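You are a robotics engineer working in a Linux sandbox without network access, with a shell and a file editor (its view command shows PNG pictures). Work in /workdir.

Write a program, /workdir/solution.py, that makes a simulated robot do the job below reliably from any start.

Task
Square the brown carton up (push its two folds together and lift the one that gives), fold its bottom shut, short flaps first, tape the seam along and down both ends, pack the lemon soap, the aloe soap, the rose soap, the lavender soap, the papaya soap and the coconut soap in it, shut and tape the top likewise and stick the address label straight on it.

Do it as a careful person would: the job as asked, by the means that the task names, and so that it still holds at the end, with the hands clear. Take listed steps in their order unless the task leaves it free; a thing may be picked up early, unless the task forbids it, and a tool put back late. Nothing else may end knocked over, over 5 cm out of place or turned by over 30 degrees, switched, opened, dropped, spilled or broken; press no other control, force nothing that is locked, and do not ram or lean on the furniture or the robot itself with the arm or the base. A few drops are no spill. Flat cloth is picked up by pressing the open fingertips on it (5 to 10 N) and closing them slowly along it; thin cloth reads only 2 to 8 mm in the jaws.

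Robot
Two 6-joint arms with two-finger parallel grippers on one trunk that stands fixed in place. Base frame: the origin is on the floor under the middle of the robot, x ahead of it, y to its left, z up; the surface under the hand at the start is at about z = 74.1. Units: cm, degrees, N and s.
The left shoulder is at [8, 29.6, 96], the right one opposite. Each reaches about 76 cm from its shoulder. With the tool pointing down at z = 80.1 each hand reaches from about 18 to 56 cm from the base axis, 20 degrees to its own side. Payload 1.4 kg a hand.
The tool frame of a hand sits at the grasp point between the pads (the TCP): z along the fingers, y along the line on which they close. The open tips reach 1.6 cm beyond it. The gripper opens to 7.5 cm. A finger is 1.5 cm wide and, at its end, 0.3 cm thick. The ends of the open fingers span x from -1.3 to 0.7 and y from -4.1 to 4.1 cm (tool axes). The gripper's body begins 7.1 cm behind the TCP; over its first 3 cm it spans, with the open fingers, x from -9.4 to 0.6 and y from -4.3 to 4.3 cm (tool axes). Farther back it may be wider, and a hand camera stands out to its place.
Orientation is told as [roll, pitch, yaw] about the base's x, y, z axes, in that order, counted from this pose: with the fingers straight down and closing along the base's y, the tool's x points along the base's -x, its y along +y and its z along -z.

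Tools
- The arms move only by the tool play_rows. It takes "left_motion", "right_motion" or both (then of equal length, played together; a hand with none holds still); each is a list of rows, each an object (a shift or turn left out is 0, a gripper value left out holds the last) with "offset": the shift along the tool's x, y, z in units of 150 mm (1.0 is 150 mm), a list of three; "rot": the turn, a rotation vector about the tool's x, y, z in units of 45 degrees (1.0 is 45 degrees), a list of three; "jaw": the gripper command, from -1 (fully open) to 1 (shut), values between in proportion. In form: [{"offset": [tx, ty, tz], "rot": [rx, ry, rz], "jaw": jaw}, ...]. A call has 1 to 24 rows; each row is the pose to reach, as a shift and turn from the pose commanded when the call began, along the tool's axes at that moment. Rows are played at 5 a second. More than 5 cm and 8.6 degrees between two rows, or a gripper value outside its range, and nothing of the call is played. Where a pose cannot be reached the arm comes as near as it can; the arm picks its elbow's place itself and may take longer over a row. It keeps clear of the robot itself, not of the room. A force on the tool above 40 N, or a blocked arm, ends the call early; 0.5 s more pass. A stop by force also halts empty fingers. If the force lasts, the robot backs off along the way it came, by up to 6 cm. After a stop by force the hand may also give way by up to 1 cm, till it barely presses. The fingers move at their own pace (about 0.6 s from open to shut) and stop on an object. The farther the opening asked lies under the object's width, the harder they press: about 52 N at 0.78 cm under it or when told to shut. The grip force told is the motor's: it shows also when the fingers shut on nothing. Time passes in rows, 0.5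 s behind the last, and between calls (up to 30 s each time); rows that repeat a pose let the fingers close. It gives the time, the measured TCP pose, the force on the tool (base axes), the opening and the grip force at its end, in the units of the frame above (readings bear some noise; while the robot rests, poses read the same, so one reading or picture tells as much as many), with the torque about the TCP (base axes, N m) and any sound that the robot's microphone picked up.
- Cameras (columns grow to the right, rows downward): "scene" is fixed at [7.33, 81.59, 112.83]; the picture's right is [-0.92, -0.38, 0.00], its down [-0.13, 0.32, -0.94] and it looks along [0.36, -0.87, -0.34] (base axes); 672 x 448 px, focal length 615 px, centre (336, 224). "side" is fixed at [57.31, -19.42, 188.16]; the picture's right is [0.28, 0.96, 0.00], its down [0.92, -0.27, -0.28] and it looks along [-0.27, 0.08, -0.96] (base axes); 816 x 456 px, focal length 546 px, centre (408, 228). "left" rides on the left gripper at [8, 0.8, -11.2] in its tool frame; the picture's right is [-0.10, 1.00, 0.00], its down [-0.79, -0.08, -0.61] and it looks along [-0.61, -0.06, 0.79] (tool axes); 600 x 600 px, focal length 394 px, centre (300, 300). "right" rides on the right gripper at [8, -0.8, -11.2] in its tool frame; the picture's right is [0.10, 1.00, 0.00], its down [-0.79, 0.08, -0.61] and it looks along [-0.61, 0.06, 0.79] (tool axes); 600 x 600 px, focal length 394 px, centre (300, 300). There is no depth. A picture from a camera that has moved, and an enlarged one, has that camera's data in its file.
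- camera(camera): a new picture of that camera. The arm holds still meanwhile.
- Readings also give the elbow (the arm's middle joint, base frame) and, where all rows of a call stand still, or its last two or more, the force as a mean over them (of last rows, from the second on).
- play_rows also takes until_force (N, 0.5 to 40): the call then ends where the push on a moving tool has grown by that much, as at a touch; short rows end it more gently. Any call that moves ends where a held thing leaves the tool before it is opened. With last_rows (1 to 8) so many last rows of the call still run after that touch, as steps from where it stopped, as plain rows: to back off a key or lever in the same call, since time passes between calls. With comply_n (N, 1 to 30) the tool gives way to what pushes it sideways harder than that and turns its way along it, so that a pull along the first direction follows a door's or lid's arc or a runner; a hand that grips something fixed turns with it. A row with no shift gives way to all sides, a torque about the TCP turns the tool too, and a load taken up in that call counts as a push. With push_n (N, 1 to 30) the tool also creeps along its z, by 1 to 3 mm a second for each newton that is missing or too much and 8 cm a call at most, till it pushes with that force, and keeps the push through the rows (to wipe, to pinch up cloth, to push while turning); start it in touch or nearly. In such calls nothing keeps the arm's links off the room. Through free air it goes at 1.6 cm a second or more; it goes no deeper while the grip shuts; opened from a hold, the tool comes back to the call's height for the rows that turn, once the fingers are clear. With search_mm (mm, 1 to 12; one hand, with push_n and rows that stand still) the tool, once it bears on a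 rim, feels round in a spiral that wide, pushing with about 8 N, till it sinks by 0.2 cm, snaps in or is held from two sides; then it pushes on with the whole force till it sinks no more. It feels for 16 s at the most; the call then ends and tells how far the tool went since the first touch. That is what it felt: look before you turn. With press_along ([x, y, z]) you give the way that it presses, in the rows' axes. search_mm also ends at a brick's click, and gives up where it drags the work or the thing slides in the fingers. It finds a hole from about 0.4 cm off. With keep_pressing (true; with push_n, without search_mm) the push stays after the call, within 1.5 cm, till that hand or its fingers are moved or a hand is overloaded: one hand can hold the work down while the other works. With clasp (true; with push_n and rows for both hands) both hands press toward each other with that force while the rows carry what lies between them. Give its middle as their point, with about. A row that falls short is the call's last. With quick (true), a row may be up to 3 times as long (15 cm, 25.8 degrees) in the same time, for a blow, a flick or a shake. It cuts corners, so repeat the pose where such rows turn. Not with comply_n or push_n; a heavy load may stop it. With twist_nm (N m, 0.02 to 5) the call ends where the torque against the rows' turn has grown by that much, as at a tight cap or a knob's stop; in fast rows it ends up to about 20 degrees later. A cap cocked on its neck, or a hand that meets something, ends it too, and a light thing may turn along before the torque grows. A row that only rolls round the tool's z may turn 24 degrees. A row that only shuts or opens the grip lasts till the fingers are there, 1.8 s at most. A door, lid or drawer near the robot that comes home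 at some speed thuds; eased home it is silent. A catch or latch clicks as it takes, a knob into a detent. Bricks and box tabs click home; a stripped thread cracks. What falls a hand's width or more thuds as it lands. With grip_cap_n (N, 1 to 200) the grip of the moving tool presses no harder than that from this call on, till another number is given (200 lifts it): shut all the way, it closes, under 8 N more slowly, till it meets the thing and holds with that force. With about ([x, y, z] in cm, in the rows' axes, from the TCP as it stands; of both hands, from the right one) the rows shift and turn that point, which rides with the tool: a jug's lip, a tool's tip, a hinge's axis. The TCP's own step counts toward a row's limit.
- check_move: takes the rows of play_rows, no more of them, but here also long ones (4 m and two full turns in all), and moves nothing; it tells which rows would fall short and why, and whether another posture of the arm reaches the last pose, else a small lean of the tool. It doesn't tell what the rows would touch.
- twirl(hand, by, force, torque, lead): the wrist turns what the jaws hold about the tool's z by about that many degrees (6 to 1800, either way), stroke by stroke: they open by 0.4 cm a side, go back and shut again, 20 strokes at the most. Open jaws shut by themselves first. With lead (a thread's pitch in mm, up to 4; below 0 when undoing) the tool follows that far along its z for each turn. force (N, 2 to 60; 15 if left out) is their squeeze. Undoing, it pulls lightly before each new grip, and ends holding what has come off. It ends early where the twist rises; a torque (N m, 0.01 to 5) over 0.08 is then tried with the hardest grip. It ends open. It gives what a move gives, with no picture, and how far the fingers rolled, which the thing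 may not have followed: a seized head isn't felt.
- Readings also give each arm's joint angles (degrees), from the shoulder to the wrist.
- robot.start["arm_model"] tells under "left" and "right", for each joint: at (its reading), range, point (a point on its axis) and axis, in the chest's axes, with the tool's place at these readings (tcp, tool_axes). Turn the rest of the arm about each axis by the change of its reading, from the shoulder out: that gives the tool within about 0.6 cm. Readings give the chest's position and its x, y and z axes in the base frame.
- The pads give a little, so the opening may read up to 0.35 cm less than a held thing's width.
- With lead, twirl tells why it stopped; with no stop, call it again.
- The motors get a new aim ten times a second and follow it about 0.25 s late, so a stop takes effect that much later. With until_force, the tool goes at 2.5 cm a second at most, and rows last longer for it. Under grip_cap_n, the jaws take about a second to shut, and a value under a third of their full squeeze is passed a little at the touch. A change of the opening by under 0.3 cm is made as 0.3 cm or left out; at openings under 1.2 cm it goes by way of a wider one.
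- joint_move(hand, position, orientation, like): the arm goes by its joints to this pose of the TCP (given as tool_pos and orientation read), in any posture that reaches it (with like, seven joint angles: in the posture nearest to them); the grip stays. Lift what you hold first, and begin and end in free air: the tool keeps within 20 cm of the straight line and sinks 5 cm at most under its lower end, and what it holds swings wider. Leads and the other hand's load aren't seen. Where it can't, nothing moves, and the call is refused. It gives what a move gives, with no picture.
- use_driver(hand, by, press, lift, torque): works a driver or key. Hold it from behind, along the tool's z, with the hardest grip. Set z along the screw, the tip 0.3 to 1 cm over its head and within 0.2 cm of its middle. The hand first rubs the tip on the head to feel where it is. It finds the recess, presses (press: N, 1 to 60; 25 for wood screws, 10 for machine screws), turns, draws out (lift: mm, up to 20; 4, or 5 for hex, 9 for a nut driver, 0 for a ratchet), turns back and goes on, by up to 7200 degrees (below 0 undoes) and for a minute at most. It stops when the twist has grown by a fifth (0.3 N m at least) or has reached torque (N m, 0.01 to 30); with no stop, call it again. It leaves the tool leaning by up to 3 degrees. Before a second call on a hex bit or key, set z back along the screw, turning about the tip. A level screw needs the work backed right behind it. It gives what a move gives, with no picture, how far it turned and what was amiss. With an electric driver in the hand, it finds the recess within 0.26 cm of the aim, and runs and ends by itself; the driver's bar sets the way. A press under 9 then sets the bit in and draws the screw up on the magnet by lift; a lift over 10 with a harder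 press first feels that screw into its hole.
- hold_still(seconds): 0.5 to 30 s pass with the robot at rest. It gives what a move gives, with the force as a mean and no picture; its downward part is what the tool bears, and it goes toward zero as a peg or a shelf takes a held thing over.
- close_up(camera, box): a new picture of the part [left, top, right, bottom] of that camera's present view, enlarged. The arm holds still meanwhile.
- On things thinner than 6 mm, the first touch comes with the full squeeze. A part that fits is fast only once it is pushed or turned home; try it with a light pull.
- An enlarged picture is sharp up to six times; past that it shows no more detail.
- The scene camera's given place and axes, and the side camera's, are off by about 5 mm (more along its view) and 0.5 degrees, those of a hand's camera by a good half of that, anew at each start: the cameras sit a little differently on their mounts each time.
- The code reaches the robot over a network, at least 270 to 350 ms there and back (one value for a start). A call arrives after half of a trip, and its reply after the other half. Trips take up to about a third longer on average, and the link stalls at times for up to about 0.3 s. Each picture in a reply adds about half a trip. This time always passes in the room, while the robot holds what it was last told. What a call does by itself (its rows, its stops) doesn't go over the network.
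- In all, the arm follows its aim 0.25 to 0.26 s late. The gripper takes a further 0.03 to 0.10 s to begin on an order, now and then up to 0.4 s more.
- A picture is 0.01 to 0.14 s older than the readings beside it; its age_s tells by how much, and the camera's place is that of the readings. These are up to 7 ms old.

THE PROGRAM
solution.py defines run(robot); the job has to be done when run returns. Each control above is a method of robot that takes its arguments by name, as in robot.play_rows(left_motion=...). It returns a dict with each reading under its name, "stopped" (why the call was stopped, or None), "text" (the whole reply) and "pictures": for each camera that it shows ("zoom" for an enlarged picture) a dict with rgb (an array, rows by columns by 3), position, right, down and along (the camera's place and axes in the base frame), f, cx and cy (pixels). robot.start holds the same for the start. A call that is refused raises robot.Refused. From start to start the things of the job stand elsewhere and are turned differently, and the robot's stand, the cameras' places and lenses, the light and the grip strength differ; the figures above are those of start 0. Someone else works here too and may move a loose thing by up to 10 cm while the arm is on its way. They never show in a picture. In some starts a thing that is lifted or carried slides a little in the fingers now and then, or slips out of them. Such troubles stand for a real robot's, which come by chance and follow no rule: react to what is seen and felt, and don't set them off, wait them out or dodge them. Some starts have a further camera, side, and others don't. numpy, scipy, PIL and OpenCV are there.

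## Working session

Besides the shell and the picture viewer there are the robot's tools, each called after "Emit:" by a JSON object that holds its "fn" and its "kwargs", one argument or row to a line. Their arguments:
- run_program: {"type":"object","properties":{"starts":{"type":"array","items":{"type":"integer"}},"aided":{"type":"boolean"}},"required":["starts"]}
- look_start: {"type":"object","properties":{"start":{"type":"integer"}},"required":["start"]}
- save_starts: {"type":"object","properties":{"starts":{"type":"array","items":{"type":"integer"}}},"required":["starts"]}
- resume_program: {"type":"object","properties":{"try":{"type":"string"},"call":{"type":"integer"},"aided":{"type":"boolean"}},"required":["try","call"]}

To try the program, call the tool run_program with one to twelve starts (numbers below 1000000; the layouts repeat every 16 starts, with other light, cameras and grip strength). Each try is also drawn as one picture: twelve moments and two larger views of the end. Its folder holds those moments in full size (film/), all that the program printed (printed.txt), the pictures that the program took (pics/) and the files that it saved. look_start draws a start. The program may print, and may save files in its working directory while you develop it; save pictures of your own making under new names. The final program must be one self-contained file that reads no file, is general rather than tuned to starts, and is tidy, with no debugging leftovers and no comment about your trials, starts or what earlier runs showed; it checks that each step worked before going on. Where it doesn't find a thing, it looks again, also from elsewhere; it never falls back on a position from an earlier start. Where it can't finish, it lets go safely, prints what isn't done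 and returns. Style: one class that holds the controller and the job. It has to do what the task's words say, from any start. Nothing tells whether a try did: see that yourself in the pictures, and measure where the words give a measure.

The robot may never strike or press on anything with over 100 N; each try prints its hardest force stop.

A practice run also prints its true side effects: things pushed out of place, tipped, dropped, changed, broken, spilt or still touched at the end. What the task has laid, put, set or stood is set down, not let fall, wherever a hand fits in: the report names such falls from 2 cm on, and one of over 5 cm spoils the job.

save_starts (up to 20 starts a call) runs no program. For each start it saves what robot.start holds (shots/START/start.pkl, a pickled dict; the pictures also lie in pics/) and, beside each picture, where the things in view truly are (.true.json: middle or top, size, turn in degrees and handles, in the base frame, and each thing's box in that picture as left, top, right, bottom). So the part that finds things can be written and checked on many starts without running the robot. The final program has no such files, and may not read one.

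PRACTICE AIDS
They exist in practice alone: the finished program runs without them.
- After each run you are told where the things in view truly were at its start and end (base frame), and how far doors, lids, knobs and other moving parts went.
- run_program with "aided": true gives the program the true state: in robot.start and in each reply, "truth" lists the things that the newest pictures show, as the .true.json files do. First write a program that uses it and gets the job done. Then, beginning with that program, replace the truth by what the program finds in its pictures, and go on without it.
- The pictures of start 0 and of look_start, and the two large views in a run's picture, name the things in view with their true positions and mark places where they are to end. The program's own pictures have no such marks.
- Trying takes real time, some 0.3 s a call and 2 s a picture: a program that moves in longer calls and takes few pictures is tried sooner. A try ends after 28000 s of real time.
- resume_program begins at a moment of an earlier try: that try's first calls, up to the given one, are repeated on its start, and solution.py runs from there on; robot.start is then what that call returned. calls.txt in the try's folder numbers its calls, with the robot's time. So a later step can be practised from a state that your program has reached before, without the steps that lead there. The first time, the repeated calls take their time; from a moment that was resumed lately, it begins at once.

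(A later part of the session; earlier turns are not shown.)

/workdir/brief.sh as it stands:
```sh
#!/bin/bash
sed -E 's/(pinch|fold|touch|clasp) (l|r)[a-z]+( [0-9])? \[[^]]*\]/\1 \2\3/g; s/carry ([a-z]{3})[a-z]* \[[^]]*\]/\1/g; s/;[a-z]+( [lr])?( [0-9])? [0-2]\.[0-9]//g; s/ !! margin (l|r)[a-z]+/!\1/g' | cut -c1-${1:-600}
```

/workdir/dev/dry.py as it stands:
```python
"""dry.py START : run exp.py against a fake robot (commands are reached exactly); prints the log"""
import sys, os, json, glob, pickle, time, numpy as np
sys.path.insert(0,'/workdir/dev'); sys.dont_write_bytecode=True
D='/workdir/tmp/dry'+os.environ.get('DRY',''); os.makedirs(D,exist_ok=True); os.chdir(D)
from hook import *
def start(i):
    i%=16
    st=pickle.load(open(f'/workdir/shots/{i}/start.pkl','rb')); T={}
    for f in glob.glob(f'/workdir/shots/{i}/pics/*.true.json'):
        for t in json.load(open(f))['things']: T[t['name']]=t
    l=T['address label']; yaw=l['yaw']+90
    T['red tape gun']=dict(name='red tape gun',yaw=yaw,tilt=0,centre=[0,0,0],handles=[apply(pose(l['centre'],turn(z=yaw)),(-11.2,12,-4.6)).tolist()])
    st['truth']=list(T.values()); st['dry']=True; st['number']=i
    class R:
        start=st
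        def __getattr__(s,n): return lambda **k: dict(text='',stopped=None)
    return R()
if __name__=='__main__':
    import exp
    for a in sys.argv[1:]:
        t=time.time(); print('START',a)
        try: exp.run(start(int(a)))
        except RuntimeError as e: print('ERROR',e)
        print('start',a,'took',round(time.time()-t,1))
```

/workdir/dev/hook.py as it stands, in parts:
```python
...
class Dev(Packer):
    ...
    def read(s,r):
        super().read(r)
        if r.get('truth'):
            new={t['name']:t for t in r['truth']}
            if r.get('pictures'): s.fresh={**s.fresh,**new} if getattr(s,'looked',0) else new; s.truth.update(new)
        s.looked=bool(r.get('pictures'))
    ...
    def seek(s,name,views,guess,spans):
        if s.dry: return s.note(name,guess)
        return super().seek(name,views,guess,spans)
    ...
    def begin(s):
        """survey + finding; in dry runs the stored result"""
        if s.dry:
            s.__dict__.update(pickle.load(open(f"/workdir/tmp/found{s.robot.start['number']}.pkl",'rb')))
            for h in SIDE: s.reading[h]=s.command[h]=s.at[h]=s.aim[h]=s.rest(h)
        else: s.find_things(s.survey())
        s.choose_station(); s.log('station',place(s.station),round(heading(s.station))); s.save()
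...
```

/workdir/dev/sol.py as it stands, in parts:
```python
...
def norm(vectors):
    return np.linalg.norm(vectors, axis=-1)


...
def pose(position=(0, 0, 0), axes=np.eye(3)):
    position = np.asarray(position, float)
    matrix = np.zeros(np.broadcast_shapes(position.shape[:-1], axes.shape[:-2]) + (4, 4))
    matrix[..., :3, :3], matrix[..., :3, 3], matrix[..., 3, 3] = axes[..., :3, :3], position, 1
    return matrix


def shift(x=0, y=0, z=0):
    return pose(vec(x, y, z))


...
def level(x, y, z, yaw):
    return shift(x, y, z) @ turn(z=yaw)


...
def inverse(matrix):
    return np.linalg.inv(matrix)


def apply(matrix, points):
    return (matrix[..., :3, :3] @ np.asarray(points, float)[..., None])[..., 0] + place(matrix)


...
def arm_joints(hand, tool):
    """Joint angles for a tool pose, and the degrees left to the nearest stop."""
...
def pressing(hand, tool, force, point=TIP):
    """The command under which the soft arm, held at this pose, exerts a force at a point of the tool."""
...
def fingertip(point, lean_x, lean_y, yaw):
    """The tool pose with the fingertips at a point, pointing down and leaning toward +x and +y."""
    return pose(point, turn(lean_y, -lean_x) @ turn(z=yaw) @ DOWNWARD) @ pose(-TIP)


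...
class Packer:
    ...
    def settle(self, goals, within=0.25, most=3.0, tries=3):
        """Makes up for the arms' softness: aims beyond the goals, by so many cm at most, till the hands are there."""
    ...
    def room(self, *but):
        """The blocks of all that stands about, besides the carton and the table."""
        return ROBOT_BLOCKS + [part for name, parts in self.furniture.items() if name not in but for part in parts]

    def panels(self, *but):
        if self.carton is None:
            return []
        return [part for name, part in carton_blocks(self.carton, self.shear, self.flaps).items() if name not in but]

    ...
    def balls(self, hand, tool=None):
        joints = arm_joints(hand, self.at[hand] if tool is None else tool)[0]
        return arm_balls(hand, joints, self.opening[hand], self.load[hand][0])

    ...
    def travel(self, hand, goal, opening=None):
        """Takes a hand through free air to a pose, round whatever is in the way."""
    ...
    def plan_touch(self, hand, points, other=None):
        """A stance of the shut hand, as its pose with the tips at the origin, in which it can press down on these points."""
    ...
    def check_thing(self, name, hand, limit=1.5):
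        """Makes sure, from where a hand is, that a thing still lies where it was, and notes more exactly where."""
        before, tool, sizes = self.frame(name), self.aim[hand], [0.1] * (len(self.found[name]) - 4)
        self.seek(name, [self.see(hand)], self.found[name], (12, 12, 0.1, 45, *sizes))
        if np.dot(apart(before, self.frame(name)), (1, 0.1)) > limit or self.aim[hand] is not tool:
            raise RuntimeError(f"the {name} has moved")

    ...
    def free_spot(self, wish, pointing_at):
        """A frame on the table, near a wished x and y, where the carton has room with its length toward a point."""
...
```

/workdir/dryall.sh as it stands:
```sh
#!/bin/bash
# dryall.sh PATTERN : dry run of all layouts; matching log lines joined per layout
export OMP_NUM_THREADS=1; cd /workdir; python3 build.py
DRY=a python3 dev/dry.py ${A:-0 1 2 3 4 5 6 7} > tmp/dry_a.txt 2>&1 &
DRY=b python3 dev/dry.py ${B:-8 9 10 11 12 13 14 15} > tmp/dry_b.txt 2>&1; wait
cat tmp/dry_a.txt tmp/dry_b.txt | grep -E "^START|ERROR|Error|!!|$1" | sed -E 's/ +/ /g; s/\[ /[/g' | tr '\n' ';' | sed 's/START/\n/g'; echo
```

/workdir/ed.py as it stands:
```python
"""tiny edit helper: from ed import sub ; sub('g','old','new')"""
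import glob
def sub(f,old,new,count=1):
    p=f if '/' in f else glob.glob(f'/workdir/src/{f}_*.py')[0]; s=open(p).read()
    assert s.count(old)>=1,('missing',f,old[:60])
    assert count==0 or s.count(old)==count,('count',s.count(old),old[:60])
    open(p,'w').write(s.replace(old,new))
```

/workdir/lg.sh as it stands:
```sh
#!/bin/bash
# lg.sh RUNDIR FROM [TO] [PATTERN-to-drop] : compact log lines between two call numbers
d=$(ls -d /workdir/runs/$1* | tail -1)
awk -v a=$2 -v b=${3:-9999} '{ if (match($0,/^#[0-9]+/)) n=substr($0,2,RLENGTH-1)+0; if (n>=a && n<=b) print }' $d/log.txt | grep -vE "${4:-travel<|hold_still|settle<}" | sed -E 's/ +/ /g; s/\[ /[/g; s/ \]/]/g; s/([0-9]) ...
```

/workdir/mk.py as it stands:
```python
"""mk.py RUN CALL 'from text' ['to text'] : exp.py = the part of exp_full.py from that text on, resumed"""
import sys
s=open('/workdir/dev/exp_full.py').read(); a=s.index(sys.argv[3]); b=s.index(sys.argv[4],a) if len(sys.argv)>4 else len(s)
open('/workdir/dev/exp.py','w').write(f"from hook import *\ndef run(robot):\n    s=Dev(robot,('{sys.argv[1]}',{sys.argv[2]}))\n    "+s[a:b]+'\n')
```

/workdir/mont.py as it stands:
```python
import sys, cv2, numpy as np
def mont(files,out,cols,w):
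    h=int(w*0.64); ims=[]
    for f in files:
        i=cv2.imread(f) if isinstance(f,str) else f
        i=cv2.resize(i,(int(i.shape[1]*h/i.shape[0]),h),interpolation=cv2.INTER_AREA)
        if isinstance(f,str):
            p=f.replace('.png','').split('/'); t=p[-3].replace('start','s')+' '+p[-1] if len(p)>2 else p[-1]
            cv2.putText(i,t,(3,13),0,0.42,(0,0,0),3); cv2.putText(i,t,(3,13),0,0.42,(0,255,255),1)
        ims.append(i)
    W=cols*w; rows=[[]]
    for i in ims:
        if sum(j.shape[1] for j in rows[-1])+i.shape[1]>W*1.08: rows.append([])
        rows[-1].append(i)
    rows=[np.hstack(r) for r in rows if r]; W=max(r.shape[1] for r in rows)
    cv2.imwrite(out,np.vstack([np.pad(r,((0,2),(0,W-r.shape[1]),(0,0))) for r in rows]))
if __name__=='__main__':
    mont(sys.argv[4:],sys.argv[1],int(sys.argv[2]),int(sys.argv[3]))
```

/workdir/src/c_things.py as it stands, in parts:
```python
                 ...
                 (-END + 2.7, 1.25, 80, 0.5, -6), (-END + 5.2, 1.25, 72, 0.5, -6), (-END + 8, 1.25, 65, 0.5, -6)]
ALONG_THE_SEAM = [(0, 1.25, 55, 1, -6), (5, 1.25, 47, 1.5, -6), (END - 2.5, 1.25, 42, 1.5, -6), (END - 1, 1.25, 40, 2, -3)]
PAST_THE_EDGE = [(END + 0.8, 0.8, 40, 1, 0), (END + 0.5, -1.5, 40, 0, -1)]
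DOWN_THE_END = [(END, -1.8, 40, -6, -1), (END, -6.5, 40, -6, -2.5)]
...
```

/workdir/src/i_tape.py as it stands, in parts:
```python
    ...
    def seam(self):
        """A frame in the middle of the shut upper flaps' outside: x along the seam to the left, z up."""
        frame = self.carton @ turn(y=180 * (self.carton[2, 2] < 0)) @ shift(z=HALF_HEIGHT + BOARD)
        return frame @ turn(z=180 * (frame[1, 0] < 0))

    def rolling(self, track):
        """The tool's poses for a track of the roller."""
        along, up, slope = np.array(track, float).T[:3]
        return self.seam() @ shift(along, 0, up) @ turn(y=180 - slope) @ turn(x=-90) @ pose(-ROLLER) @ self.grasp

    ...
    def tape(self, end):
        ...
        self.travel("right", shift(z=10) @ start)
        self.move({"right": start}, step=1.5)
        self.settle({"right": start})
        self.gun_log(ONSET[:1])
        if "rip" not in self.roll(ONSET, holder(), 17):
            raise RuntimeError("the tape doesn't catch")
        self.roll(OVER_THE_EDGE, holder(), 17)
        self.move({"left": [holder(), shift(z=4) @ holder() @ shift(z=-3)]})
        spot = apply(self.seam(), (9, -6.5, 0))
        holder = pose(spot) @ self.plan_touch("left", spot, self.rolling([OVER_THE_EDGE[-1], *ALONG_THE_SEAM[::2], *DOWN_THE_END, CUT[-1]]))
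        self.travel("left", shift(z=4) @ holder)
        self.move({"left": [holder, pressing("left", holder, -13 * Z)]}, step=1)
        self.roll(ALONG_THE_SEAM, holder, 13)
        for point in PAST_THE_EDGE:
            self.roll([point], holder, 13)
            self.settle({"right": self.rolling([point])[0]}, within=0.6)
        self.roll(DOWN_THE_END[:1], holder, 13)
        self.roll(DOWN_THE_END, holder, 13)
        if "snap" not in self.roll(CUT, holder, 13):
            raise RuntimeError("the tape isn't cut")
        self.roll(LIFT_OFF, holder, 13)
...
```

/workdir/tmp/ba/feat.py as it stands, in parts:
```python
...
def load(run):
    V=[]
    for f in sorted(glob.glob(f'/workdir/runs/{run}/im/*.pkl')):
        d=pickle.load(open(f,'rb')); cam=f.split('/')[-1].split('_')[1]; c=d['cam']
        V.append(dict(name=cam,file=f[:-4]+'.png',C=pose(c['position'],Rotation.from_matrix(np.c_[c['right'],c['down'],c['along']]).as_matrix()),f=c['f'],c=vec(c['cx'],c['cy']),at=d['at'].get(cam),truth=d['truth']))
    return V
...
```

```bash
cd /workdir
python3 - <<'E'
from ed import sub
sub('g','self.free_spot((39, -9), (21, 26))','self.free_spot((39.5, -8.5), (15, 26))')
sub('e','[(-45, 45), (-45, 45), (-110, 110)]','[(-45, 45), (-55, 55), (-110, 110)]')
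sub('e','self.room(), self.panels(), other)\n','self.room(), self.panels(), other, 3)\n')
sub('l','[(22, 50), (0, 40)]','[(22, 50), (0, 45)]')
E
cp dev/exp_full.py dev/exp.py; ./dryall.sh '^(station|pinch|fold|touch|clasp|carry|label|gun|stand|arc)' > tmp/dry_out.txt; sed -E 's/(pinch [a-z]+ [0-9]) m[^]]*\][a-z 0-9.-]*/\1 /g' tmp/dry_out.txt | ./brief.sh 500
```

```text
 0;station [39.5 -8.5 74.4] 125;gun [-0.6 -1.6 24.7 14.4] 0.1;arc left 2 0.4;arc right 10 0.0;stand [1.7 47.7 0.8 39.4] 3.3;lem 3.5;ros 3.5;lav 3.4;pinch l 0 3.8;label [22.3 28.9] 2.6;
 1;station [39.5 -8.5 75.2] 125;gun [-1.3 -3.7 37. 15.9] 0.2;arc left 10 0.0;arc right 10 0.0;stand [1.4 39.7 0.1 13.6] 0.8;lem 3.4;alo 3.5;ros 3.7;lav 3.4;pap 3.2;coc 3.6;fold r 3 3.2;pinch l 0 3.0;label [22. 29.7] 2.6;
 2;station [39.5 -8.5 75.4] 125;gun [-6.3 -14. 41.5 14.9] 4.9;arc left 10 0.0;arc right 10 0.0;stand [1.1 40.9 0.2 25.9] 1.6;lem 3.1;alo 3.2;ros 3.2;lav 3.7;coc 3.3;fold r 3 3.0;label [49.6 29.8] 4.0;
 3;station [41.4 -3.6 74.3] 132;gun [-3.5 -13.7 46.7 20.6] 4.0;arc left 10 0.0;arc right 10 0.0;stand [0.7 60.6 0.2 29.3] 2.7;clasp r 3.7;lem 3.3;alo 3.7;ros 3.7;lav 3.7;fold r 3 3.8;pinch l 0 4.6;label [32.9 31.1] 3.2;
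 4;station [38.1 -8.4 75.3] 124;gun [-2.3 -4.8 23.5 14.4] 0.2;arc left 10 0.0;arc right 10 0.0;stand [1.1 49.6 1. 34.8] 2.8;alo 3.0;ros 3.3;lav 3.3;pap 5.4;fold r 3 3.0;pinch l 0 3.2;pinch l 2 3.1;label [30.1 26.7] 3.0;
 5;station [39.5 -8.5 74.9] 125;gun [0.1 -1.1 20. 15.2] 0.0;arc left 10 0.0;arc right 10 0.0;stand [1.8 49.7 0.9 15.6] 1.1;lem 3.7;alo 3.0;ros 4.3;lav 3.4;pap 4.9;coc 3.0;fold r 3 3.2;pinch l 0 3.2;label [22. 29.2] 2.6;
 6;station [39.8 -8.5 75.4] 126;gun [-0.5 -2.1 27.8 14.6] 0.1;arc left 10 0.0;arc right 10 0.0;stand [0.7 42.6 0.4 22.1] 1.3;lem 3.4;alo 3.7;ros 3.8;lav 3.8;pap 3.2;coc 5.2;fold r 3 3.3;label [22. 30.4] 2.6;
 7;station [39.5 -8.5 73.8] 125;gun [-0.7 -3.3 35.3 16. ] 0.1;arc left 10 0.0;arc right 10 0.0;stand [1.3 61.7 0.1 24.5] 2.1;ros 3.5;lav 3.6;fold r 3 3.3;pinch l 0 4.8;label [22. 28.4] 2.5;
 8;station [39.5 -8.5 73.5] 125;gun [-5.1 -12.3 45. 14.5] 1.1;arc left 10 0.0;arc right 10 0.0;stand [0.8 48.2 0.5 23.8] 1.6;lem 3.5;alo 3.9;ros 5.2;lav 5.4;pap 71.6;pap 66.2;!l -2.8 [-8.2 81.2 13.8 42.3 100.3 -8.7];!l -0.5 [-8.2 78.5 22.5 36.3 100.3 -8.7];!l -2.8 [-8.2 81.2 13.8 42.3 100.3 -8.7];coc 14.1;pinch l 0 5.7;label [36.2 27.9] 3.3;
 9;station [39.5 -8.5 73.6] 125;gun [-0.5 -3.2 35.3 15. ] 0.1;arc left 10 0.0;arc right 10 0.0;stand [0.7 55.7 0.1 24.3] 1.8;lem 3.0;alo 3.1;ros 3.3;lav 3.6;fold r 3 3.0;pinch l 0 5.3;label [25.8 28.2] 2.7;
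 10;station [39.5 -8.5 74.9] 125;gun [-1.8 -5. 36. 15.1] 0.2;arc left 10 0.0;arc right 10 0.0;stand [2.1 61.8 0.4 25.1] 2.2;lem 4.3;alo 8.4;ros 3.4;lav 3.2;coc 3.0;pinch l 0 3.2;label [45.4 29.3] 3.8;
 11;station [38.1 -8.3 75.1] 124;gun [-0.5 -1.6 25.7 15. ] 0.1;arc left 20 0.5;arc right 10 0.0;stand [1.9 63.2 0.9 25.8] 2.5;ros 3.5;lav 3.3;pinch l 0 3.4;pinch l 2 3.3;label [22. 26.9] 2.4;
 12;station [39.5 -4.9 74.8] 128;gun [-7.3 -14. 45.6 15.9] 4.6;arc left 10 0.2;arc right 10 0.1;stand [1. 62. 0.2 28.4] 2.5;clasp r 3.2;clasp r 13.4;alo 3.1;ros 3.5;lav 3.5;fold r 3 3.1;pinch l 0 4.3;pinch l 2 3.6;label [50. 26.8] 8.3;
 13;station [39.5 -8.3 74.7] 126;gun [-4.2 -13. 45. 16.9] 3.4;arc left 10 0.0;arc right 10 0.0;stand [0.6 55.6 0.5 29. ] 2.3;clasp l 7.3;ros 3.2;lav 3.4;pinch l 0 3.5;label [39.2 29. ] 3.4;
 14;station [39.1 -8. 75.1] 125;gun [-6.9 -14. 37. 19.5] 7.2;arc left 10 0.0;arc right 10 0.0;stand [0.9 52. 0.2 19.3] 1.4;fold l 1 3.2;lem 4.1;alo 4.0;ros 4.9;lav 4.4;pap 5.8;coc 5.4;fold r 3 3.1;pinch l 0 3.2;label [50. 28.6] 4.0;
 15;station [40.2 -8.6 75.6] 126;gun [-0.1 -4.1 37.4 14.5] 0.2;arc left 10 0.0;arc right 10 0.0;stand [1.1 40.5 0.7 23.7] 1.4;lem 3.5;alo 3.6;ros 3.9;lav 3.8;pap 3.8;coc 5.4;fold r 3 3.4;label [22.8 31.3] 2.7;
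```

Emit:
{"fn": "run_program", "kwargs": {
  "starts": [21,19],
  "aided": true
}}

```text
start 21: the program crashed; ended at 686 s after 317 calls; force stops 0; side effects: pc gun is still touched; soap carton back bottom is still touched; picture: runs/064_start21/film.png
truly, at the start (base frame, cm): brown carton middle [44.4, -14.1, 75.0], turned -109.0 degrees; lemon soap middle [59.7, 28.3, 77.4], turned -178.0 degrees; brown carton inside top [40.2, -12.6, 83.2], turned -109.0 degrees; aloe soap middle [50.2, 28.0, 77.4], turned -178.0 degrees; rose soap middle [60.0, 18.2, 77.4], turned -178.0 degrees; lavender soap middle [50.5, 17.9, 77.4], turned -178.0 degrees; papaya soap middle [60.3, 8.2, 77.4], turned -178.0 degrees; coconut soap middle [50.8, 7.9, 77.4], turned -178.0 degrees; address label middle [45.0, -67.9, 83.4], turned -80.0 degrees; brown carton front bottom flap middle [35.8, -11.0, 75.0], turned to 0.0 degrees (shut 90.0, open 0.0); brown carton left bottom flap middle [37.2, -8.3, 75.7], turned to 0.0 degrees (shut 90.0, open 0.0); brown carton back bottom flap middle [30.5, -26.1, 75.9], turned to 0.0 degrees (shut 90.0, open 0.0); brown carton left wall middle [45.4, -11.2, 75.7], turned to 2.0 degrees (shut 90.0, open 0.0); brown carton right bottom flap middle [29.8, -29.1, 75.3], turned to -0.0 degrees (shut 90.0, open 0.0); brown carton back wall middle [39.1, -29.2, 75.9], turned to 178.0 degrees (shut 90.0, open 0.0); brown carton right wall middle [38.1, -32.0, 75.3], turned to 2.0 degrees (shut 90.0, open 0.0)
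truly, at the end (base frame, cm): brown carton middle [46.0, -12.1, 89.5], turned -4.0 degrees; lemon soap middle [59.7, 28.3, 77.4], turned -178.0 degrees; brown carton inside top [45.9, -3.8, 93.8], turned -4.0 degrees; aloe soap middle [50.2, 28.0, 77.4], turned -178.0 degrees; rose soap middle [60.0, 18.2, 77.4], turned -178.0 degrees; lavender soap middle [50.5, 17.9, 77.4], turned -178.0 degrees; papaya soap middle [60.3, 8.2, 77.4], turned -178.0 degrees; coconut soap middle [50.8, 7.9, 77.4], turned -178.0 degrees; address label middle [45.0, -67.9, 83.4], turned -80.0 degrees; brown carton left bottom flap middle [39.0, -3.4, 92.3], turned to 99.2 degrees (shut 90.0, open 0.0); red tape gun middle [30.5, -1.7, 101.3], turned -67.0 degrees; brown carton left wall middle [35.7, -3.1, 87.7], turned to 89.0 degrees (shut 90.0, open 0.0); brown carton back bottom flap middle [46.4, 0.3, 94.4], turned to 90.5 degrees (shut 90.0, open 0.0); brown carton back wall middle [47.5, 4.2, 89.4], turned to 91.0 degrees (shut 90.0, open 0.0); brown carton front bottom flap middle [45.5, -7.9, 94.4], turned to 90.6 degrees (shut 90.0, open 0.0); brown carton left top flap middle [36.9, -3.2, 79.1], turned to -1.2 degrees (shut 90.0, open 0.0)
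truly, parts that move: brown carton front bottom flap turns from 90 (shut) to 0 (open) degrees: 0 at the start, 0 to 90.6 on the way, 90.6 at the end; brown carton left bottom flap turns from 90 (shut) to 0 (open) degrees: 0 at the start, 0 to 162.7 on the way, 99.2 at the end; brown carton back bottom flap turns from 90 (shut) to 0 (open) degrees: 0 at the start, -7.9 to 90.5 on the way, 90.5 at the end; brown carton left wall turns from 90 (shut) to 0 (open) degrees: 2 at the start, 2 to 135 on the way, 89 at the end; brown carton right bottom flap turns from 90 (shut) to 0 (open) degrees: -0 at the start, -1.3 to 151.6 on the way, 94.3 at the end; brown carton back wall turns from 90 (shut) to 0 (open) degrees: 178 at the start, 45 to 178 on the way, 91 at the end; brown carton right wall turns from 90 (shut) to 0 (open) degrees: 2 at the start, 2 to 135 on the way, 89 at the end; brown carton left top flap turns from 90 (shut) to 0 (open) degrees: 0 at the start, -1.2 to 0 on the way, -1.2 at the end
Traceback (most recent call last):
  File "solution.py", line 5, in run
    exp.run(robot)
    ~~~~~~~^^^^^^^
  File "/workdir/dev/exp.py", line 12, in run
    s.shift_gun(s.gun_ready); s.tape(BOTTOM); s.look_at_carton()
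                              ~~~~~~^^^^^^^^
  File "/workdir/dev/sol.py", line 1507, in tape
    raise RuntimeError("the tape isn't cut")
RuntimeError: the tape isn't cut

start 19: the program crashed; ended at 593 s after 270 calls; force stops 0; side effects: none; picture: runs/064_start19/film.png
truly, at the start (base frame, cm): brown carton middle [43.3, 10.5, 74.8], turned -99.0 degrees; lemon soap middle [63.7, 38.3, 77.2], turned 95.0 degrees; brown carton inside top [38.8, 11.2, 83.0], turned -99.0 degrees; aloe soap middle [62.9, 47.3, 77.2], turned 95.0 degrees; rose soap middle [53.7, 37.4, 77.2], turned 95.0 degrees; lavender soap middle [52.9, 46.4, 77.2], turned 95.0 degrees; papaya soap middle [43.7, 36.5, 77.2], turned 95.0 degrees; coconut soap middle [42.9, 45.5, 77.2], turned 95.0 degrees; address label middle [51.0, -40.3, 83.2], turned -88.0 degrees; brown carton back bottom flap middle [31.8, -3.9, 75.7], turned to 0.0 degrees (shut 90.0, open 0.0); brown carton front bottom flap middle [34.2, 11.9, 74.8], turned to 0.0 degrees (shut 90.0, open 0.0); brown carton right bottom flap middle [31.8, -7.0, 75.1], turned to -0.0 degrees (shut 90.0, open 0.0); brown carton left bottom flap middle [35.1, 14.8, 75.5], turned to 0.0 degrees (shut 90.0, open 0.0); brown carton back wall middle [40.9, -5.3, 75.7], turned to 178.0 degrees (shut 90.0, open 0.0); brown carton left wall middle [43.7, 13.5, 75.5], turned to 2.0 degrees (shut 90.0, open 0.0); soap board middle [53.9, 42.0, 75.1], turned 95.0 degrees
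truly, at the end (base frame, cm): brown carton middle [35.4, -9.5, 87.8], turned -48.0 degrees; lemon soap middle [63.7, 38.3, 77.2], turned 95.0 degrees; brown carton inside top [41.4, -4.0, 92.2], turned -48.0 degrees; aloe soap middle [62.9, 47.3, 77.2], turned 95.0 degrees; rose soap middle [53.7, 37.4, 77.2], turned 95.0 degrees; lavender soap middle [52.9, 46.4, 77.2], turned 95.0 degrees; papaya soap middle [43.7, 36.5, 77.2], turned 95.0 degrees; coconut soap middle [42.9, 45.5, 77.2], turned 95.0 degrees; address label middle [51.0, -40.3, 83.2], turned -88.0 degrees; brown carton left bottom flap middle [36.7, 0.9, 92.1], turned to 95.3 degrees (shut 90.0, open 0.0); brown carton left wall middle [34.1, 4.0, 87.8], turned to 87.7 degrees (shut 90.0, open 0.0); brown carton back bottom flap middle [45.6, -1.1, 95.4], turned to 50.5 degrees (shut 90.0, open 0.0); brown carton back wall middle [47.9, 1.0, 87.8], turned to 92.3 degrees (shut 90.0, open 0.0); brown carton front bottom flap middle [37.6, -7.5, 95.6], turned to 47.9 degrees (shut 90.0, open 0.0); brown carton left top flap middle [34.1, 4.1, 79.0], turned to -1.3 degrees (shut 90.0, open 0.0); red tape gun middle [41.4, -34.6, 78.6], turned 48.0 degrees
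truly, parts that move: brown carton back bottom flap turns from 90 (shut) to 0 (open) degrees: 0 at the start, -17.8 to 86.4 on the way, 50.5 at the end; brown carton front bottom flap turns from 90 (shut) to 0 (open) degrees: 0 at the start, 0 to 82.1 on the way, 47.9 at the end; brown carton right bottom flap turns from 90 (shut) to 0 (open) degrees: -0 at the start, -1.8 to 153.1 on the way, 93.2 at the end; brown carton left bottom flap turns from 90 (shut) to 0 (open) degrees: 0 at the start, -0.8 to 156.5 on the way, 95.3 at the end; brown carton back wall turns from 90 (shut) to 0 (open) degrees: 178 at the start, 45 to 178 on the way, 92.3 at the end; brown carton left wall turns from 90 (shut) to 0 (open) degrees: 2 at the start, 2 to 135 on the way, 87.7 at the end; brown carton back top flap turns from 90 (shut) to 0 (open) degrees: 0 at the start, 0 to 1.2 on the way, 1.1 at the end; brown carton left top flap turns from 90 (shut) to 0 (open) degrees: 0 at the start, -1.3 to 0 on the way, -1.3 at the end
Traceback (most recent call last):
  File "solution.py", line 5, in run
    exp.run(robot)
    ~~~~~~~^^^^^^^
  File "/workdir/dev/exp.py", line 12, in run
    s.shift_gun(s.gun_ready); s.tape(BOTTOM); s.look_at_carton()
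    ~~~~~~~~~~~^^^^^^^^^^^^^
  File "/workdir/dev/sol.py", line 1451, in shift_gun
    self.lay_gun(goal)
    ~~~~~~~~~~~~^^^^^^
  File "/workdir/dev/sol.py", line 1447, in lay_gun
    self.check_thing("gun", "right", 4)
    ~~~~~~~~~~~~~~~~^^^^^^^^^^^^^^^^^^^
  File "/workdir/dev/sol.py", line 1003, in check_thing
    raise RuntimeError(f"the {name} has moved")
RuntimeError: the gun has moved
```

```bash
cd /workdir && CUT=175 ./lg.sh 064_start21 285 999 'travel<' | sed -E 's/ w[0-9.]+//g'; echo; ./lg.sh 064_start19 250 999 'travel<|settle<'
```

```text
#287 FIT q0.87 C[39.1 -9.1 87.7] u129 sh89 bot[51 99 53 91] err[0 0 0.1] 0.3 sh0
#288 t621 tape |L [34.9 -3.8 94.4] e[4.3 -4.9 7.9] F[-1 3 18] 
#291 FIT q0.84 C[39.1 -9 87.7] u129 sh89 bot[90 90 90 90] err[0.1 0.1 0.1] 0.4 sh0
#294 t633 tape |R [55 -28.4 105.6] e[0 -0.2 0.7] F[0 0 -4] 
#295 t634 settle<tape |R [55.1 -28.3 105] e[0.1 -0.3 0.8] F[0 0 -4] 
#296 GUN [-14.6 -7 110 0 0] roller [-14.8 -0.2 -7] believed [-14.9 -0.1 -7] slope 109 axis [1.3 -1] carton moved [-0.1 -0.1 -0.1] 0
#297 t640 roll<tape |R [53.5 -26.7 106.7] e[3.2 -3.7 0.6] F[4 -5 -4] |L [35 -3.8 94.1] e[3.4 -3.9 7.5] F[-4 6 20] ; rip
#298 GUN [-12.6 -4 110 7 1] roller [-12.6 0.5 -5.2] believed [-11.5 0.7 -4.6] slope 110 axis [1 -0.1] carton moved [-0.1 -0.1 -0.1] 0
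#300 t651 roll<tape |R [38.7 -8 114.5] e[1.4 -0.1 5.7] F[2 -1 3] |L [34.9 -3.6 94.1] e[4.9 -5.5 8.3] F[-2 3 20] ; rip, rip; rip
#301 GUN [-4.6 1.2 65 0.5 -6] roller [-5.3 0.4 0.9] believed [-4.9 0.5 0.9] slope 64 axis [-0.2 0] carton moved [-0.1 -0.1 -0.1] 0
#302 t654 tape |L [34.4 -3.3 99.9] e[0 -0.1 -0.7] F[0 1 0] 
touch left [-5.9 -37.6 -18.1] 1.8
#304 t661 tape |L [38.5 3.4 94.6] e[0.8 -2.4 4.8] F[0 1 14] 
#306 t670 roll<tape |R [22.5 12 109.5] e[0.2 -0.4 -0.2] F[0 -1 -4] |L [38.5 3.3 94.6] e[0.2 -2 4.7] F[-2 1 14] ; rip, rip, rip; rip, rip
#307 GUN [11.6 1.2 40 2 -3] roller [14 -0.7 -1.2] believed [14.1 -0.4 -0.8] slope 45 axis [-3.9 -1] carton moved [-0.1 -0.1 -0.1] 0
#308 t672 roll<tape |R [22 12.7 110.1] e[0.2 -0.4 -0.1] F[0 -1 -4] |L [38.5 3.3 94.6] e[0.5 -2.2 4.7] F[0 1 14] 
#309 GUN [13.4 0.8 40 1 0] roller [14 -0.4 0] believed [14.3 -0.3 0.4] slope 42 axis [-2.4 -1.1] carton moved [-0.1 -0.1 -0.1] 0
#310 t675 roll<tape |R [22.2 12.4 108] e[-0.1 0 0.6] F[0 0 -3] |L [38.5 3.3 94.6] e[0.8 -2.4 4.8] F[0 0 14] 
#311 GUN [13.1 -1.5 40 0 -1] roller [13.6 -0.2 -2] believed [13.5 0 -1.5] slope 41 axis [-1.4 -1.1] carton moved [-0.1 -0.1 -0.1] 0
#312 t677 roll<tape |R [23.9 9.8 106.2] e[-0.6 0.9 0.5] F[-1 2 -5] |L [38.5 3.5 94.5] e[2.5 -3.6 4.9] F[2 -1 14] ; rip
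#313 GUN [12.6 -1.8 40 -6 -1] roller [13.3 2 -1.3] believed [8.2 2.5 -0.9] slope 40 axis [31.9 2.9] carton moved [6 2.1 0.2] 31
#314 t681 roll<tape |R [24 9.4 101.1] e[-0.5 0.6 0.8] F[-2 0 -4] |L [38.5 3.5 94.5] e[2.4 -3.5 4.9] F[2 -1 17] 
#315 GUN [12.6 -6.5 40 -6 -2.5] roller [13.3 2.9 -5.8] believed [7.5 3.2 -5.5] slope 39 axis [33.9 4.2] carton moved [6.2 2.4 0.3] 32
#316 t685 roll<tape |R [29.3 3 106.5] e[-0.8 1.7 1.5] F[-4 3 -2] |L [37.1 4.1 94.4] e[1 -2.9 4.8] F[0 0 15] 
#317 GUN [13.6 -6.5 70 -6 -1] roller [16.1 2.1 -6] believed [8.1 2.2 -6.6] slope 84 axis [43.5 12.4] carton moved [6.6 5.3 1.3] 47

#255 FIT q0.86 C[41.7 -4.1 87.8] u132 sh88 bot[48 98 50 95] err[0 0 0] 0.1 sh0 f[0 3 -1 2]
#257 SEEK gun [40.5 -28.2 78.6 2.5] q1.00 err[0.5 -0.1 0] 0.5
#258 t569 take_gun<shift_gun |R [43 -28.1 78.7] e[0.3 0.1 0.4] F[1 0 0] w5.5 
#260 t573 grip<take_gun |R [42.6 -28.3 78.2] e[0.3 0 0.3] F[0 0 0] w2.2 
#261 t574 take_gun<shift_gun |R [42.7 -28.1 80.2] e[0 0.1 -0.6] F[2 0 -5] w2.2 
#262 t577 lay_gun<shift_gun |R [38.4 -40.1 81.1] e[-0.1 0.1 0.2] F[-1 1 -4] w2.2 
#263 t579 lay_gun<shift_gun |R [38.9 -40.2 78.8] e[0.4 -0.1 0.6] F[0 0 -3] w2.2 
#264 t580 lay_gun<shift_gun |R [38.6 -40.4 78.5] e[0.1 -0.3 0.1] F[0 2 -2] w2.2 
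#265 t582 grip<lay_gun |R [38.6 -40.4 78.5] e[0.1 -0.3 0.1] F[0 0 0] w5.5 
#266 t584 lay_gun<shift_gun |R [38.2 -40.2 85.8] e[-0.3 0 -0.6] F[0 0 -1] w5.5 
#267 SEEK gun [36.8 -42.5 78.7 48.3] q0.70 err[0.1 -0.4 0.1] 0.3
#270 SEEK gun [36.8 -42.5 78.7 48.8] q0.85 err[0.1 -0.4 0] 0.8
```

```bash
cd /workdir && python3 - <<'E'
from ed import sub
sub('i','''        spot = apply(self.seam(), (9, -6.5, 0))
        holder = pose(spot) @ self.plan_touch("left", spot, self.rolling([OVER_THE_EDGE[-1], *ALONG_THE_SEAM[::2], *DOWN_THE_END, CUT[-1]]))
''','''        holder = self.seam() @ fingertip((6.2, -4.8, 0.3), 0, 42, -90)
''')
s=open('src/i_tape.py').read().replace('holder, 13)','holder, 16)').replace('-13 * Z','-16 * Z'); open('src/i_tape.py','w').write(s)
sub('i','        self.check_thing("gun", "right", 4)\n','        self.seek("gun", [self.see("right")], self.found["gun"], (12, 12, 0.1, 45))\n')
sub('e','[(-45, 45), (-55, 55), (-110, 110)]','[(-45, 45), (-45, 45), (-110, 110)]')
sub('e','self.room(), self.panels(), other, 3)\n','self.room(), self.panels(), other)\n')
sub('c','(END - 2.5, 1.25, 42, 1.5, -6), (END - 1, 1.25, 40, 2, -3)]','(END - 2.5, 1.25, 42, 1, -6), (END - 1.2, 1.25, 40, 1, -3)]')
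sub('c','[(END + 0.8, 0.8, 40, 1, 0),','[(END + 0.6, 0.3, 40, 0.5, -0.5),')
E
./lg.sh 064_start21 270 280 | grep SEEK
```

```text
#275 SEEK gun [33.1 -58.5 78.4 30.2] q0.88 err[0.7 0.1 -0.2] -0.8
#278 SEEK gun [31.9 -59 78.4 30.4] q0.99 err[-0.4 -0.4 -0.2] -0.6
```

```bash
cd /workdir && python3 mk.py 064_start21 275 "s.tape(BOTTOM)" && cat dev/exp.py | head -5
```

```text
from hook import *
def run(robot):
    s=Dev(robot,('064_start21',275))
    s.tape(BOTTOM); s.look_at_carton()
    s.roll_over(0); s.look_at_carton(); s.roll_over(90); s.look_at_carton(); s.roll_over(90); s.look_at_carton(TOP); s.drag_to_station(); s.look_at_carton(TOP)
```

Emit:
{"fn": "resume_program", "kwargs": {
  "try": "064_start21",
  "call": 275,
  "aided": true
}}

```text
start 21: the program crashed; ended at 654 s after 27 calls; force stops 0; side effects: pc gun is still touched; picture: runs/065_start21/film.png
truly, at the start (base frame, cm): brown carton middle [44.4, -14.1, 75.0], turned -109.0 degrees; lemon soap middle [59.7, 28.3, 77.4], turned -178.0 degrees; brown carton inside top [40.2, -12.6, 83.2], turned -109.0 degrees; aloe soap middle [50.2, 28.0, 77.4], turned -178.0 degrees; rose soap middle [60.0, 18.2, 77.4], turned -178.0 degrees; lavender soap middle [50.5, 17.9, 77.4], turned -178.0 degrees; papaya soap middle [60.3, 8.2, 77.4], turned -178.0 degrees; coconut soap middle [50.8, 7.9, 77.4], turned -178.0 degrees; address label middle [45.0, -67.9, 83.4], turned -80.0 degrees; brown carton front bottom flap middle [35.8, -11.0, 75.0], turned to 0.0 degrees (shut 90.0, open 0.0); brown carton left bottom flap middle [37.2, -8.3, 75.7], turned to 0.0 degrees (shut 90.0, open 0.0); brown carton back bottom flap middle [30.5, -26.1, 75.9], turned to 0.0 degrees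 (shut 90.0, open 0.0); brown carton left wall middle [45.4, -11.2, 75.7], turned to 2.0 degrees (shut 90.0, open 0.0); brown carton right bottom flap middle [29.8, -29.1, 75.3], turned to -0.0 degrees (shut 90.0, open 0.0); brown carton back wall middle [39.1, -29.2, 75.9], turned to 178.0 degrees (shut 90.0, open 0.0); brown carton right wall middle [38.1, -32.0, 75.3], turned to 2.0 degrees (shut 90.0, open 0.0)
truly, at the end (base frame, cm): brown carton middle [32.7, -14.3, 88.0], turned -51.0 degrees; lemon soap middle [59.7, 28.3, 77.4], turned -178.0 degrees; brown carton inside top [39.1, -9.1, 92.4], turned -51.0 degrees; aloe soap middle [50.2, 28.0, 77.4], turned -178.0 degrees; rose soap middle [60.0, 18.2, 77.4], turned -178.0 degrees; lavender soap middle [50.5, 17.9, 77.4], turned -178.0 degrees; papaya soap middle [60.3, 8.2, 77.4], turned -178.0 degrees; coconut soap middle [50.8, 7.9, 77.4], turned -178.0 degrees; address label middle [45.0, -67.9, 83.4], turned -80.0 degrees; brown carton left bottom flap middle [34.6, -3.7, 92.0], turned to 99.2 degrees (shut 90.0, open 0.0); red tape gun middle [40.9, -12.0, 109.3], turned -50.0 degrees; brown carton front bottom flap middle [35.9, -11.7, 93.0], turned to 90.6 degrees (shut 90.0, open 0.0); brown carton back bottom flap middle [42.5, -6.7, 93.0], turned to 90.5 degrees (shut 90.0, open 0.0); brown carton left wall middle [32.2, -0.5, 88.0], turned to 89.0 degrees (shut 90.0, open 0.0); brown carton back wall middle [45.6, -4.2, 88.0], turned to 91.0 degrees (shut 90.0, open 0.0); brown carton right bottom flap middle [43.7, -14.7, 92.3], turned to 94.2 degrees (shut 90.0, open 0.0)
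truly, parts that move: brown carton front bottom flap turns from 90 (shut) to 0 (open) degrees: 0 at the start, 0 to 90.6 on the way, 90.6 at the end; brown carton left bottom flap turns from 90 (shut) to 0 (open) degrees: 0 at the start, 0 to 162.7 on the way, 99.2 at the end; brown carton back bottom flap turns from 90 (shut) to 0 (open) degrees: 0 at the start, -7.9 to 90.5 on the way, 90.5 at the end; brown carton left wall turns from 90 (shut) to 0 (open) degrees: 2 at the start, 2 to 135 on the way, 89 at the end; brown carton right bottom flap turns from 90 (shut) to 0 (open) degrees: -0 at the start, -1.3 to 151.6 on the way, 94.2 at the end; brown carton back wall turns from 90 (shut) to 0 (open) degrees: 178 at the start, 45 to 178 on the way, 91 at the end; brown carton right wall turns from 90 (shut) to 0 (open) degrees: 2 at the start, 2 to 135 on the way, 89 at the end; brown carton left top flap turns from 90 (shut) to 0 (open) degrees: 0 at the start, -1.2 to 0 on the way, -1.2 at the end
Traceback (most recent call last):
  File "solution.py", line 5, in run
    exp.run(robot)
    ~~~~~~~^^^^^^^
  File "/workdir/dev/exp.py", line 4, in run
    s.tape(BOTTOM); s.look_at_carton()
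    ~~~~~~^^^^^^^^
  File "/workdir/dev/sol.py", line 1497, in tape
    self.travel("left", shift(z=4) @ holder)
    ~~~~~~~~~~~^^^^^^^^^^^^^^^^^^^^^^^^^^^^^
  File "/workdir/dev/sol.py", line 878, in travel
    self.play({hand: [*tools[ends + 1], goal]})
    ~~~~~~~~~^^^^^^^^^^^^^^^^^^^^^^^^^^^^^^^^^^
  File "/workdir/dev/hook.py", line 46, in play
    try: super().play(paths)
         ~~~~~~~~~~~~^^^^^^^
  File "/workdir/dev/sol.py", line 732, in play
    raise RuntimeError(f"the {hand} arm can't reach that far")
RuntimeError: the left arm can't reach that far
```

```bash
cd /workdir && cat > tmp/hold.py <<'E'
import sys; sys.path.insert(0,'/workdir/dev')
from dry import *
s=Dev(start(5)); s.log=lambda *a:0; s.save=lambda:0; s.begin()
s.opening.update(right=0,left=7.5); s.shear=90.; s.flaps[:]=90
s.grasp=TAPING_GRASP; s.load['right']=(np.c_[apply(inverse(s.grasp),GUN_BALLS[:,:3]),GUN_BALLS[:,3]],GUN_WEIGHT*Z,apply(inverse(s.grasp),ROLL))
for hy,lean,flip in ((20,40,0),(20,30,0),(20,40,180),(12,30,0),(20,50,180)):
  o=f'{hy} {lean} {flip}:'
  for x,y,yaw in((39.5,-8.5,123),(39,-9,129),(41.4,-3.6,132),(39.5,-5,128)):
   ms=[];gs=[];bs=[];b2=[]
   for z in (5.5,13.1):
    s.carton=level(x,y,s.table+z,yaw)
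    tr=OVER_THE_EDGE[-1:]+ALONG_THE_SEAM+PAST_THE_EDGE+DOWN_THE_END+CUT
    T=s.rolling(tr); f=np.array(tr)[:,3:4]*s.seam()[:3,0]+np.array(tr)[:,4:5]*Z
    C=pressing('right',pressing('right',T,f,apply(inverse(s.grasp),ROLLER)),*s.load['right'][1:])
    c,r,_=s.balls('right',np.r_[T,C])
    H=s.seam()@level(6.5,-6,0.3,hy)@fingertip((0,0,0),0,lean,-90+flip); H=np.array([H,pressing('left',H,-16*Z),pressing('left',H,-16*Z+3.6*s.seam()[:3,0]),shift(z=4)@H])
    q,m=arm_joints('left',H); k=m.argmin(); ms.append((m.min(),np.minimum(q[k]-JOINT_RANGE[:,0],JOINT_RANGE[:,1]-q[k]).argmin()+1))
    c2,r2,_=s.balls('left',H[:3,None]); b=(norm(c[:,:,None]-c2[:,:,None])-r[:,None]-r2).min((0,1,3)); bs.append(b[38:49].min()); b2.append(np.r_[b[:38],b[49:]].min())
   o+=' |m%.0f J%d'%min(ms)+f' gun{min(bs):.1f} arm{min(b2):.1f}'
  print(re.sub(' +',' ',o),flush=True)
E
OMP_NUM_THREADS=1 python3 tmp/hold.py
```

```text
20 40 0: |m-16 J4 gun-1.1 arm1.4 |m1 J4 gun1.4 arm4.2 |m-2 J4 gun0.1 arm2.5 |m-3 J4 gun-0.5 arm2.0
20 30 0: |m-14 J4 gun-2.0 arm0.4 |m1 J4 gun-0.7 arm3.4 |m-1 J4 gun-0.7 arm1.6 |m-2 J4 gun-1.3 arm1.1
20 40 180: |m-24 J4 gun-3.2 arm-1.5 |m-3 J4 gun-0.9 arm1.8 |m-5 J4 gun-2.1 arm0.2 |m-6 J4 gun-2.7 arm-0.2
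12 30 0: |m-25 J4 gun-2.1 arm0.9 |m-11 J4 gun-0.6 arm3.1 |m-11 J4 gun-0.8 arm1.3 |m-12 J4 gun-1.4 arm0.7
20 50 180: |m-28 J4 gun-2.5 arm-0.1 |m-4 J4 gun0.7 arm2.7 |m-8 J4 gun-1.2 arm0.9 |m-10 J4 gun-1.8 arm0.4
```

```bash
cd /workdir && python3 - <<'E'
from ed import sub
sub('i','''        holder = self.seam() @ fingertip((6.2, -4.8, 0.3), 0, 42, -90)
        self.travel("left", shift(z=4) @ holder)
''','''        spot = apply(self.seam(), (7, -5.2, 0))
        holder = pose(spot) @ self.plan_touch("left", spot, self.rolling([*ALONG_THE_SEAM, *PAST_THE_EDGE, *CUT]))
        self.travel("left", shift(z=3) @ holder)
        self.settle({"left": shift(z=3) @ holder})
''')
s=open('src/i_tape.py').read().replace('holder, 16)','holder, 18)').replace('-16 * Z','-18 * Z'); open('src/i_tape.py','w').write(s)
sub('e','[(-45, 45), (-45, 45), (-110, 110)]','[(-45, 45), (-55, 55), (-110, 110)]')
E
```

```text
(no output)
```

Emit:
{"fn": "resume_program", "kwargs": {
  "try": "064_start21",
  "call": 275,
  "aided": true
}}

```text
start 21: the program crashed; ended at 684 s after 41 calls; force stops 0; side effects: pc gun is still touched; soap carton back bottom is still touched; picture: runs/066_start21/film.png
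truly, at the start (base frame, cm): brown carton middle [44.4, -14.1, 75.0], turned -109.0 degrees; lemon soap middle [59.7, 28.3, 77.4], turned -178.0 degrees; brown carton inside top [40.2, -12.6, 83.2], turned -109.0 degrees; aloe soap middle [50.2, 28.0, 77.4], turned -178.0 degrees; rose soap middle [60.0, 18.2, 77.4], turned -178.0 degrees; lavender soap middle [50.5, 17.9, 77.4], turned -178.0 degrees; papaya soap middle [60.3, 8.2, 77.4], turned -178.0 degrees; coconut soap middle [50.8, 7.9, 77.4], turned -178.0 degrees; address label middle [45.0, -67.9, 83.4], turned -80.0 degrees; brown carton front bottom flap middle [35.8, -11.0, 75.0], turned to 0.0 degrees (shut 90.0, open 0.0); brown carton left bottom flap middle [37.2, -8.3, 75.7], turned to 0.0 degrees (shut 90.0, open 0.0); brown carton back bottom flap middle [30.5, -26.1, 75.9], turned to 0.0 degrees (shut 90.0, open 0.0); brown carton left wall middle [45.4, -11.2, 75.7], turned to 2.0 degrees (shut 90.0, open 0.0); brown carton right bottom flap middle [29.8, -29.1, 75.3], turned to -0.0 degrees (shut 90.0, open 0.0); brown carton back wall middle [39.1, -29.2, 75.9], turned to 178.0 degrees (shut 90.0, open 0.0); brown carton right wall middle [38.1, -32.0, 75.3], turned to 2.0 degrees (shut 90.0, open 0.0)
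truly, at the end (base frame, cm): brown carton middle [32.8, -14.3, 88.0], turned -51.0 degrees; lemon soap middle [59.7, 28.3, 77.4], turned -178.0 degrees; brown carton inside top [39.1, -9.1, 92.4], turned -51.0 degrees; aloe soap middle [50.2, 28.0, 77.4], turned -178.0 degrees; rose soap middle [60.0, 18.2, 77.4], turned -178.0 degrees; lavender soap middle [50.5, 17.9, 77.4], turned -178.0 degrees; papaya soap middle [60.3, 8.2, 77.4], turned -178.0 degrees; coconut soap middle [50.8, 7.9, 77.4], turned -178.0 degrees; address label middle [45.0, -67.9, 83.4], turned -80.0 degrees; brown carton left bottom flap middle [34.6, -3.7, 92.0], turned to 99.2 degrees (shut 90.0, open 0.0); brown carton back bottom flap middle [42.5, -6.7, 93.0], turned to 90.5 degrees (shut 90.0, open 0.0); brown carton left wall middle [32.2, -0.5, 88.0], turned to 89.0 degrees (shut 90.0, open 0.0); red tape gun middle [30.6, 1.7, 103.6], turned -43.0 degrees; brown carton back wall middle [45.6, -4.2, 88.0], turned to 91.0 degrees (shut 90.0, open 0.0); brown carton front bottom flap middle [35.9, -11.7, 93.0], turned to 90.5 degrees (shut 90.0, open 0.0); brown carton right bottom flap middle [43.7, -14.7, 92.4], turned to 93.4 degrees (shut 90.0, open 0.0)
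truly, parts that move: brown carton front bottom flap turns from 90 (shut) to 0 (open) degrees: 0 at the start, 0 to 90.6 on the way, 90.5 at the end; brown carton left bottom flap turns from 90 (shut) to 0 (open) degrees: 0 at the start, 0 to 99.2 on the way, 99.2 at the end; brown carton back bottom flap turns from 90 (shut) to 0 (open) degrees: 0 at the start, 0 to 90.5 on the way, 90.5 at the end; brown carton left wall turns from 90 (shut) to 0 (open) degrees: 2 at the start, 2 to 89 on the way, 89 at the end; brown carton right bottom flap turns from 90 (shut) to 0 (open) degrees: -0 at the start, -0 to 93.4 on the way, 93.4 at the end; brown carton back wall turns from 90 (shut) to 0 (open) degrees: 178 at the start, 91 to 178 on the way, 91 at the end; brown carton right wall turns from 90 (shut) to 0 (open) degrees: 2 at the start, 2 to 2 on the way, 2 at the end
Traceback (most recent call last):
  File "solution.py", line 5, in run
    exp.run(robot)
    ~~~~~~~^^^^^^^
  File "/workdir/dev/exp.py", line 4, in run
    s.tape(BOTTOM); s.look_at_carton()
    ~~~~~~^^^^^^^^
  File "/workdir/dev/sol.py", line 1508, in tape
    raise RuntimeError("the tape isn't cut")
RuntimeError: the tape isn't cut
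```

```bash
cd /workdir && CUT=175 ./lg.sh 066 301 999 'travel<' | sed -E 's/ w[0-9.]+//g'; ls runs/066*/im | tail -6; python3 mont.py tmp/m.png 3 500 $(ls runs/066*/im/*.png | tail -6)
```

```text
#301 t652 tape |L [34.5 -3.2 100] e[-0.1 0 -0.7] F[-1 0 0] 
touch left [-2.8 -43.2 11.1] 1.9
#303 t660 tape |L [38.9 1.1 94.3] e[1.7 -3.9 7.2] F[0 0 19] 
#305 t669 roll<tape |R [23.3 11.5 110] e[0.1 -0.4 0.5] F[0 0 -4] |L [38.9 1.1 94.3] e[1.4 -3.7 7.2] F[-2 1 18] ; rip, rip, rip; rip, rip
#306 GUN [11.4 1.2 40 1 -3] roller [12.8 -0.6 -0.5] believed [12.6 0 0.1] slope 43 axis [-2.3 -1] carton moved [-0.2 -0.1 -0.1] 1
#307 t671 roll<tape |R [22.4 12.5 109.2] e[0 -0.4 -0.3] F[1 -2 -4] |L [38.9 1.1 94.3] e[1.6 -3.8 7.2] F[0 0 18] 
#308 GUN [13.2 0.3 40 0.5 -0.5] roller [13.4 -0.5 -0.7] believed [13.6 0.1 -0.3] slope 40 axis [-1.8 -1] carton moved [-0.2 -0.1 -0.1] 1
#309 t673 roll<tape |R [22.6 12.6 107.9] e[0 0 0.6] F[0 1 -4] |L [38.9 1.1 94.3] e[1.7 -3.9 7.2] F[1 0 19] 
#310 GUN [13.1 -1.5 40 0 -1] roller [13.5 -0.5 -2.1] believed [13.5 0 -1.5] slope 41 axis [-1.4 -1] carton moved [-0.2 -0.1 -0.1] 1
#311 t676 roll<tape |R [23.1 11.7 107.3] e[-1.7 2.7 1.5] F[-4 4 -3] |L [38.7 1.2 94.2] e[3.1 -4.9 7.3] F[2 -2 18] ; rip
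#312 GUN [12.6 -1.8 40 -6 -1] roller [12.4 0 -2.3] believed [11.8 0.7 -1.6] slope 39 axis [0.1 -1.1] carton moved [-0.2 -0.1 -0.1] 1
#313 t679 roll<tape |R [23 11.7 102.3] e[-1.7 2.8 1.9] F[-4 4 -2] |L [38.7 1.2 94.2] e[3.1 -4.9 7.3] F[1 -2 18] ; rip
#314 GUN [12.6 -6.5 40 -6 -2.5] roller [12.3 0.2 -7.3] believed [11.9 0.8 -6.6] slope 40 axis [0.8 -1.1] carton moved [-0.2 -0.1 -0.1] 1
#315 t684 roll<tape |R [28.9 5 109.5] e[-1.4 3.6 4.5] F[-4 6 2] |L [38.7 1.2 94.2] e[3.1 -4.9 7.3] F[2 -3 18] 
#316 GUN [13.6 -6.5 70 -6 -1] roller [13.4 -1.3 -4.9] believed [12.4 -1 -4.4] slope 69 axis [2.8 -4] carton moved [-0.2 -0.1 -0.1] 1
312_scene_tape.pkl
312_scene_tape.png
314_scene_tape.pkl
314_scene_tape.png
316_scene_tape.pkl
316_scene_tape.png
```

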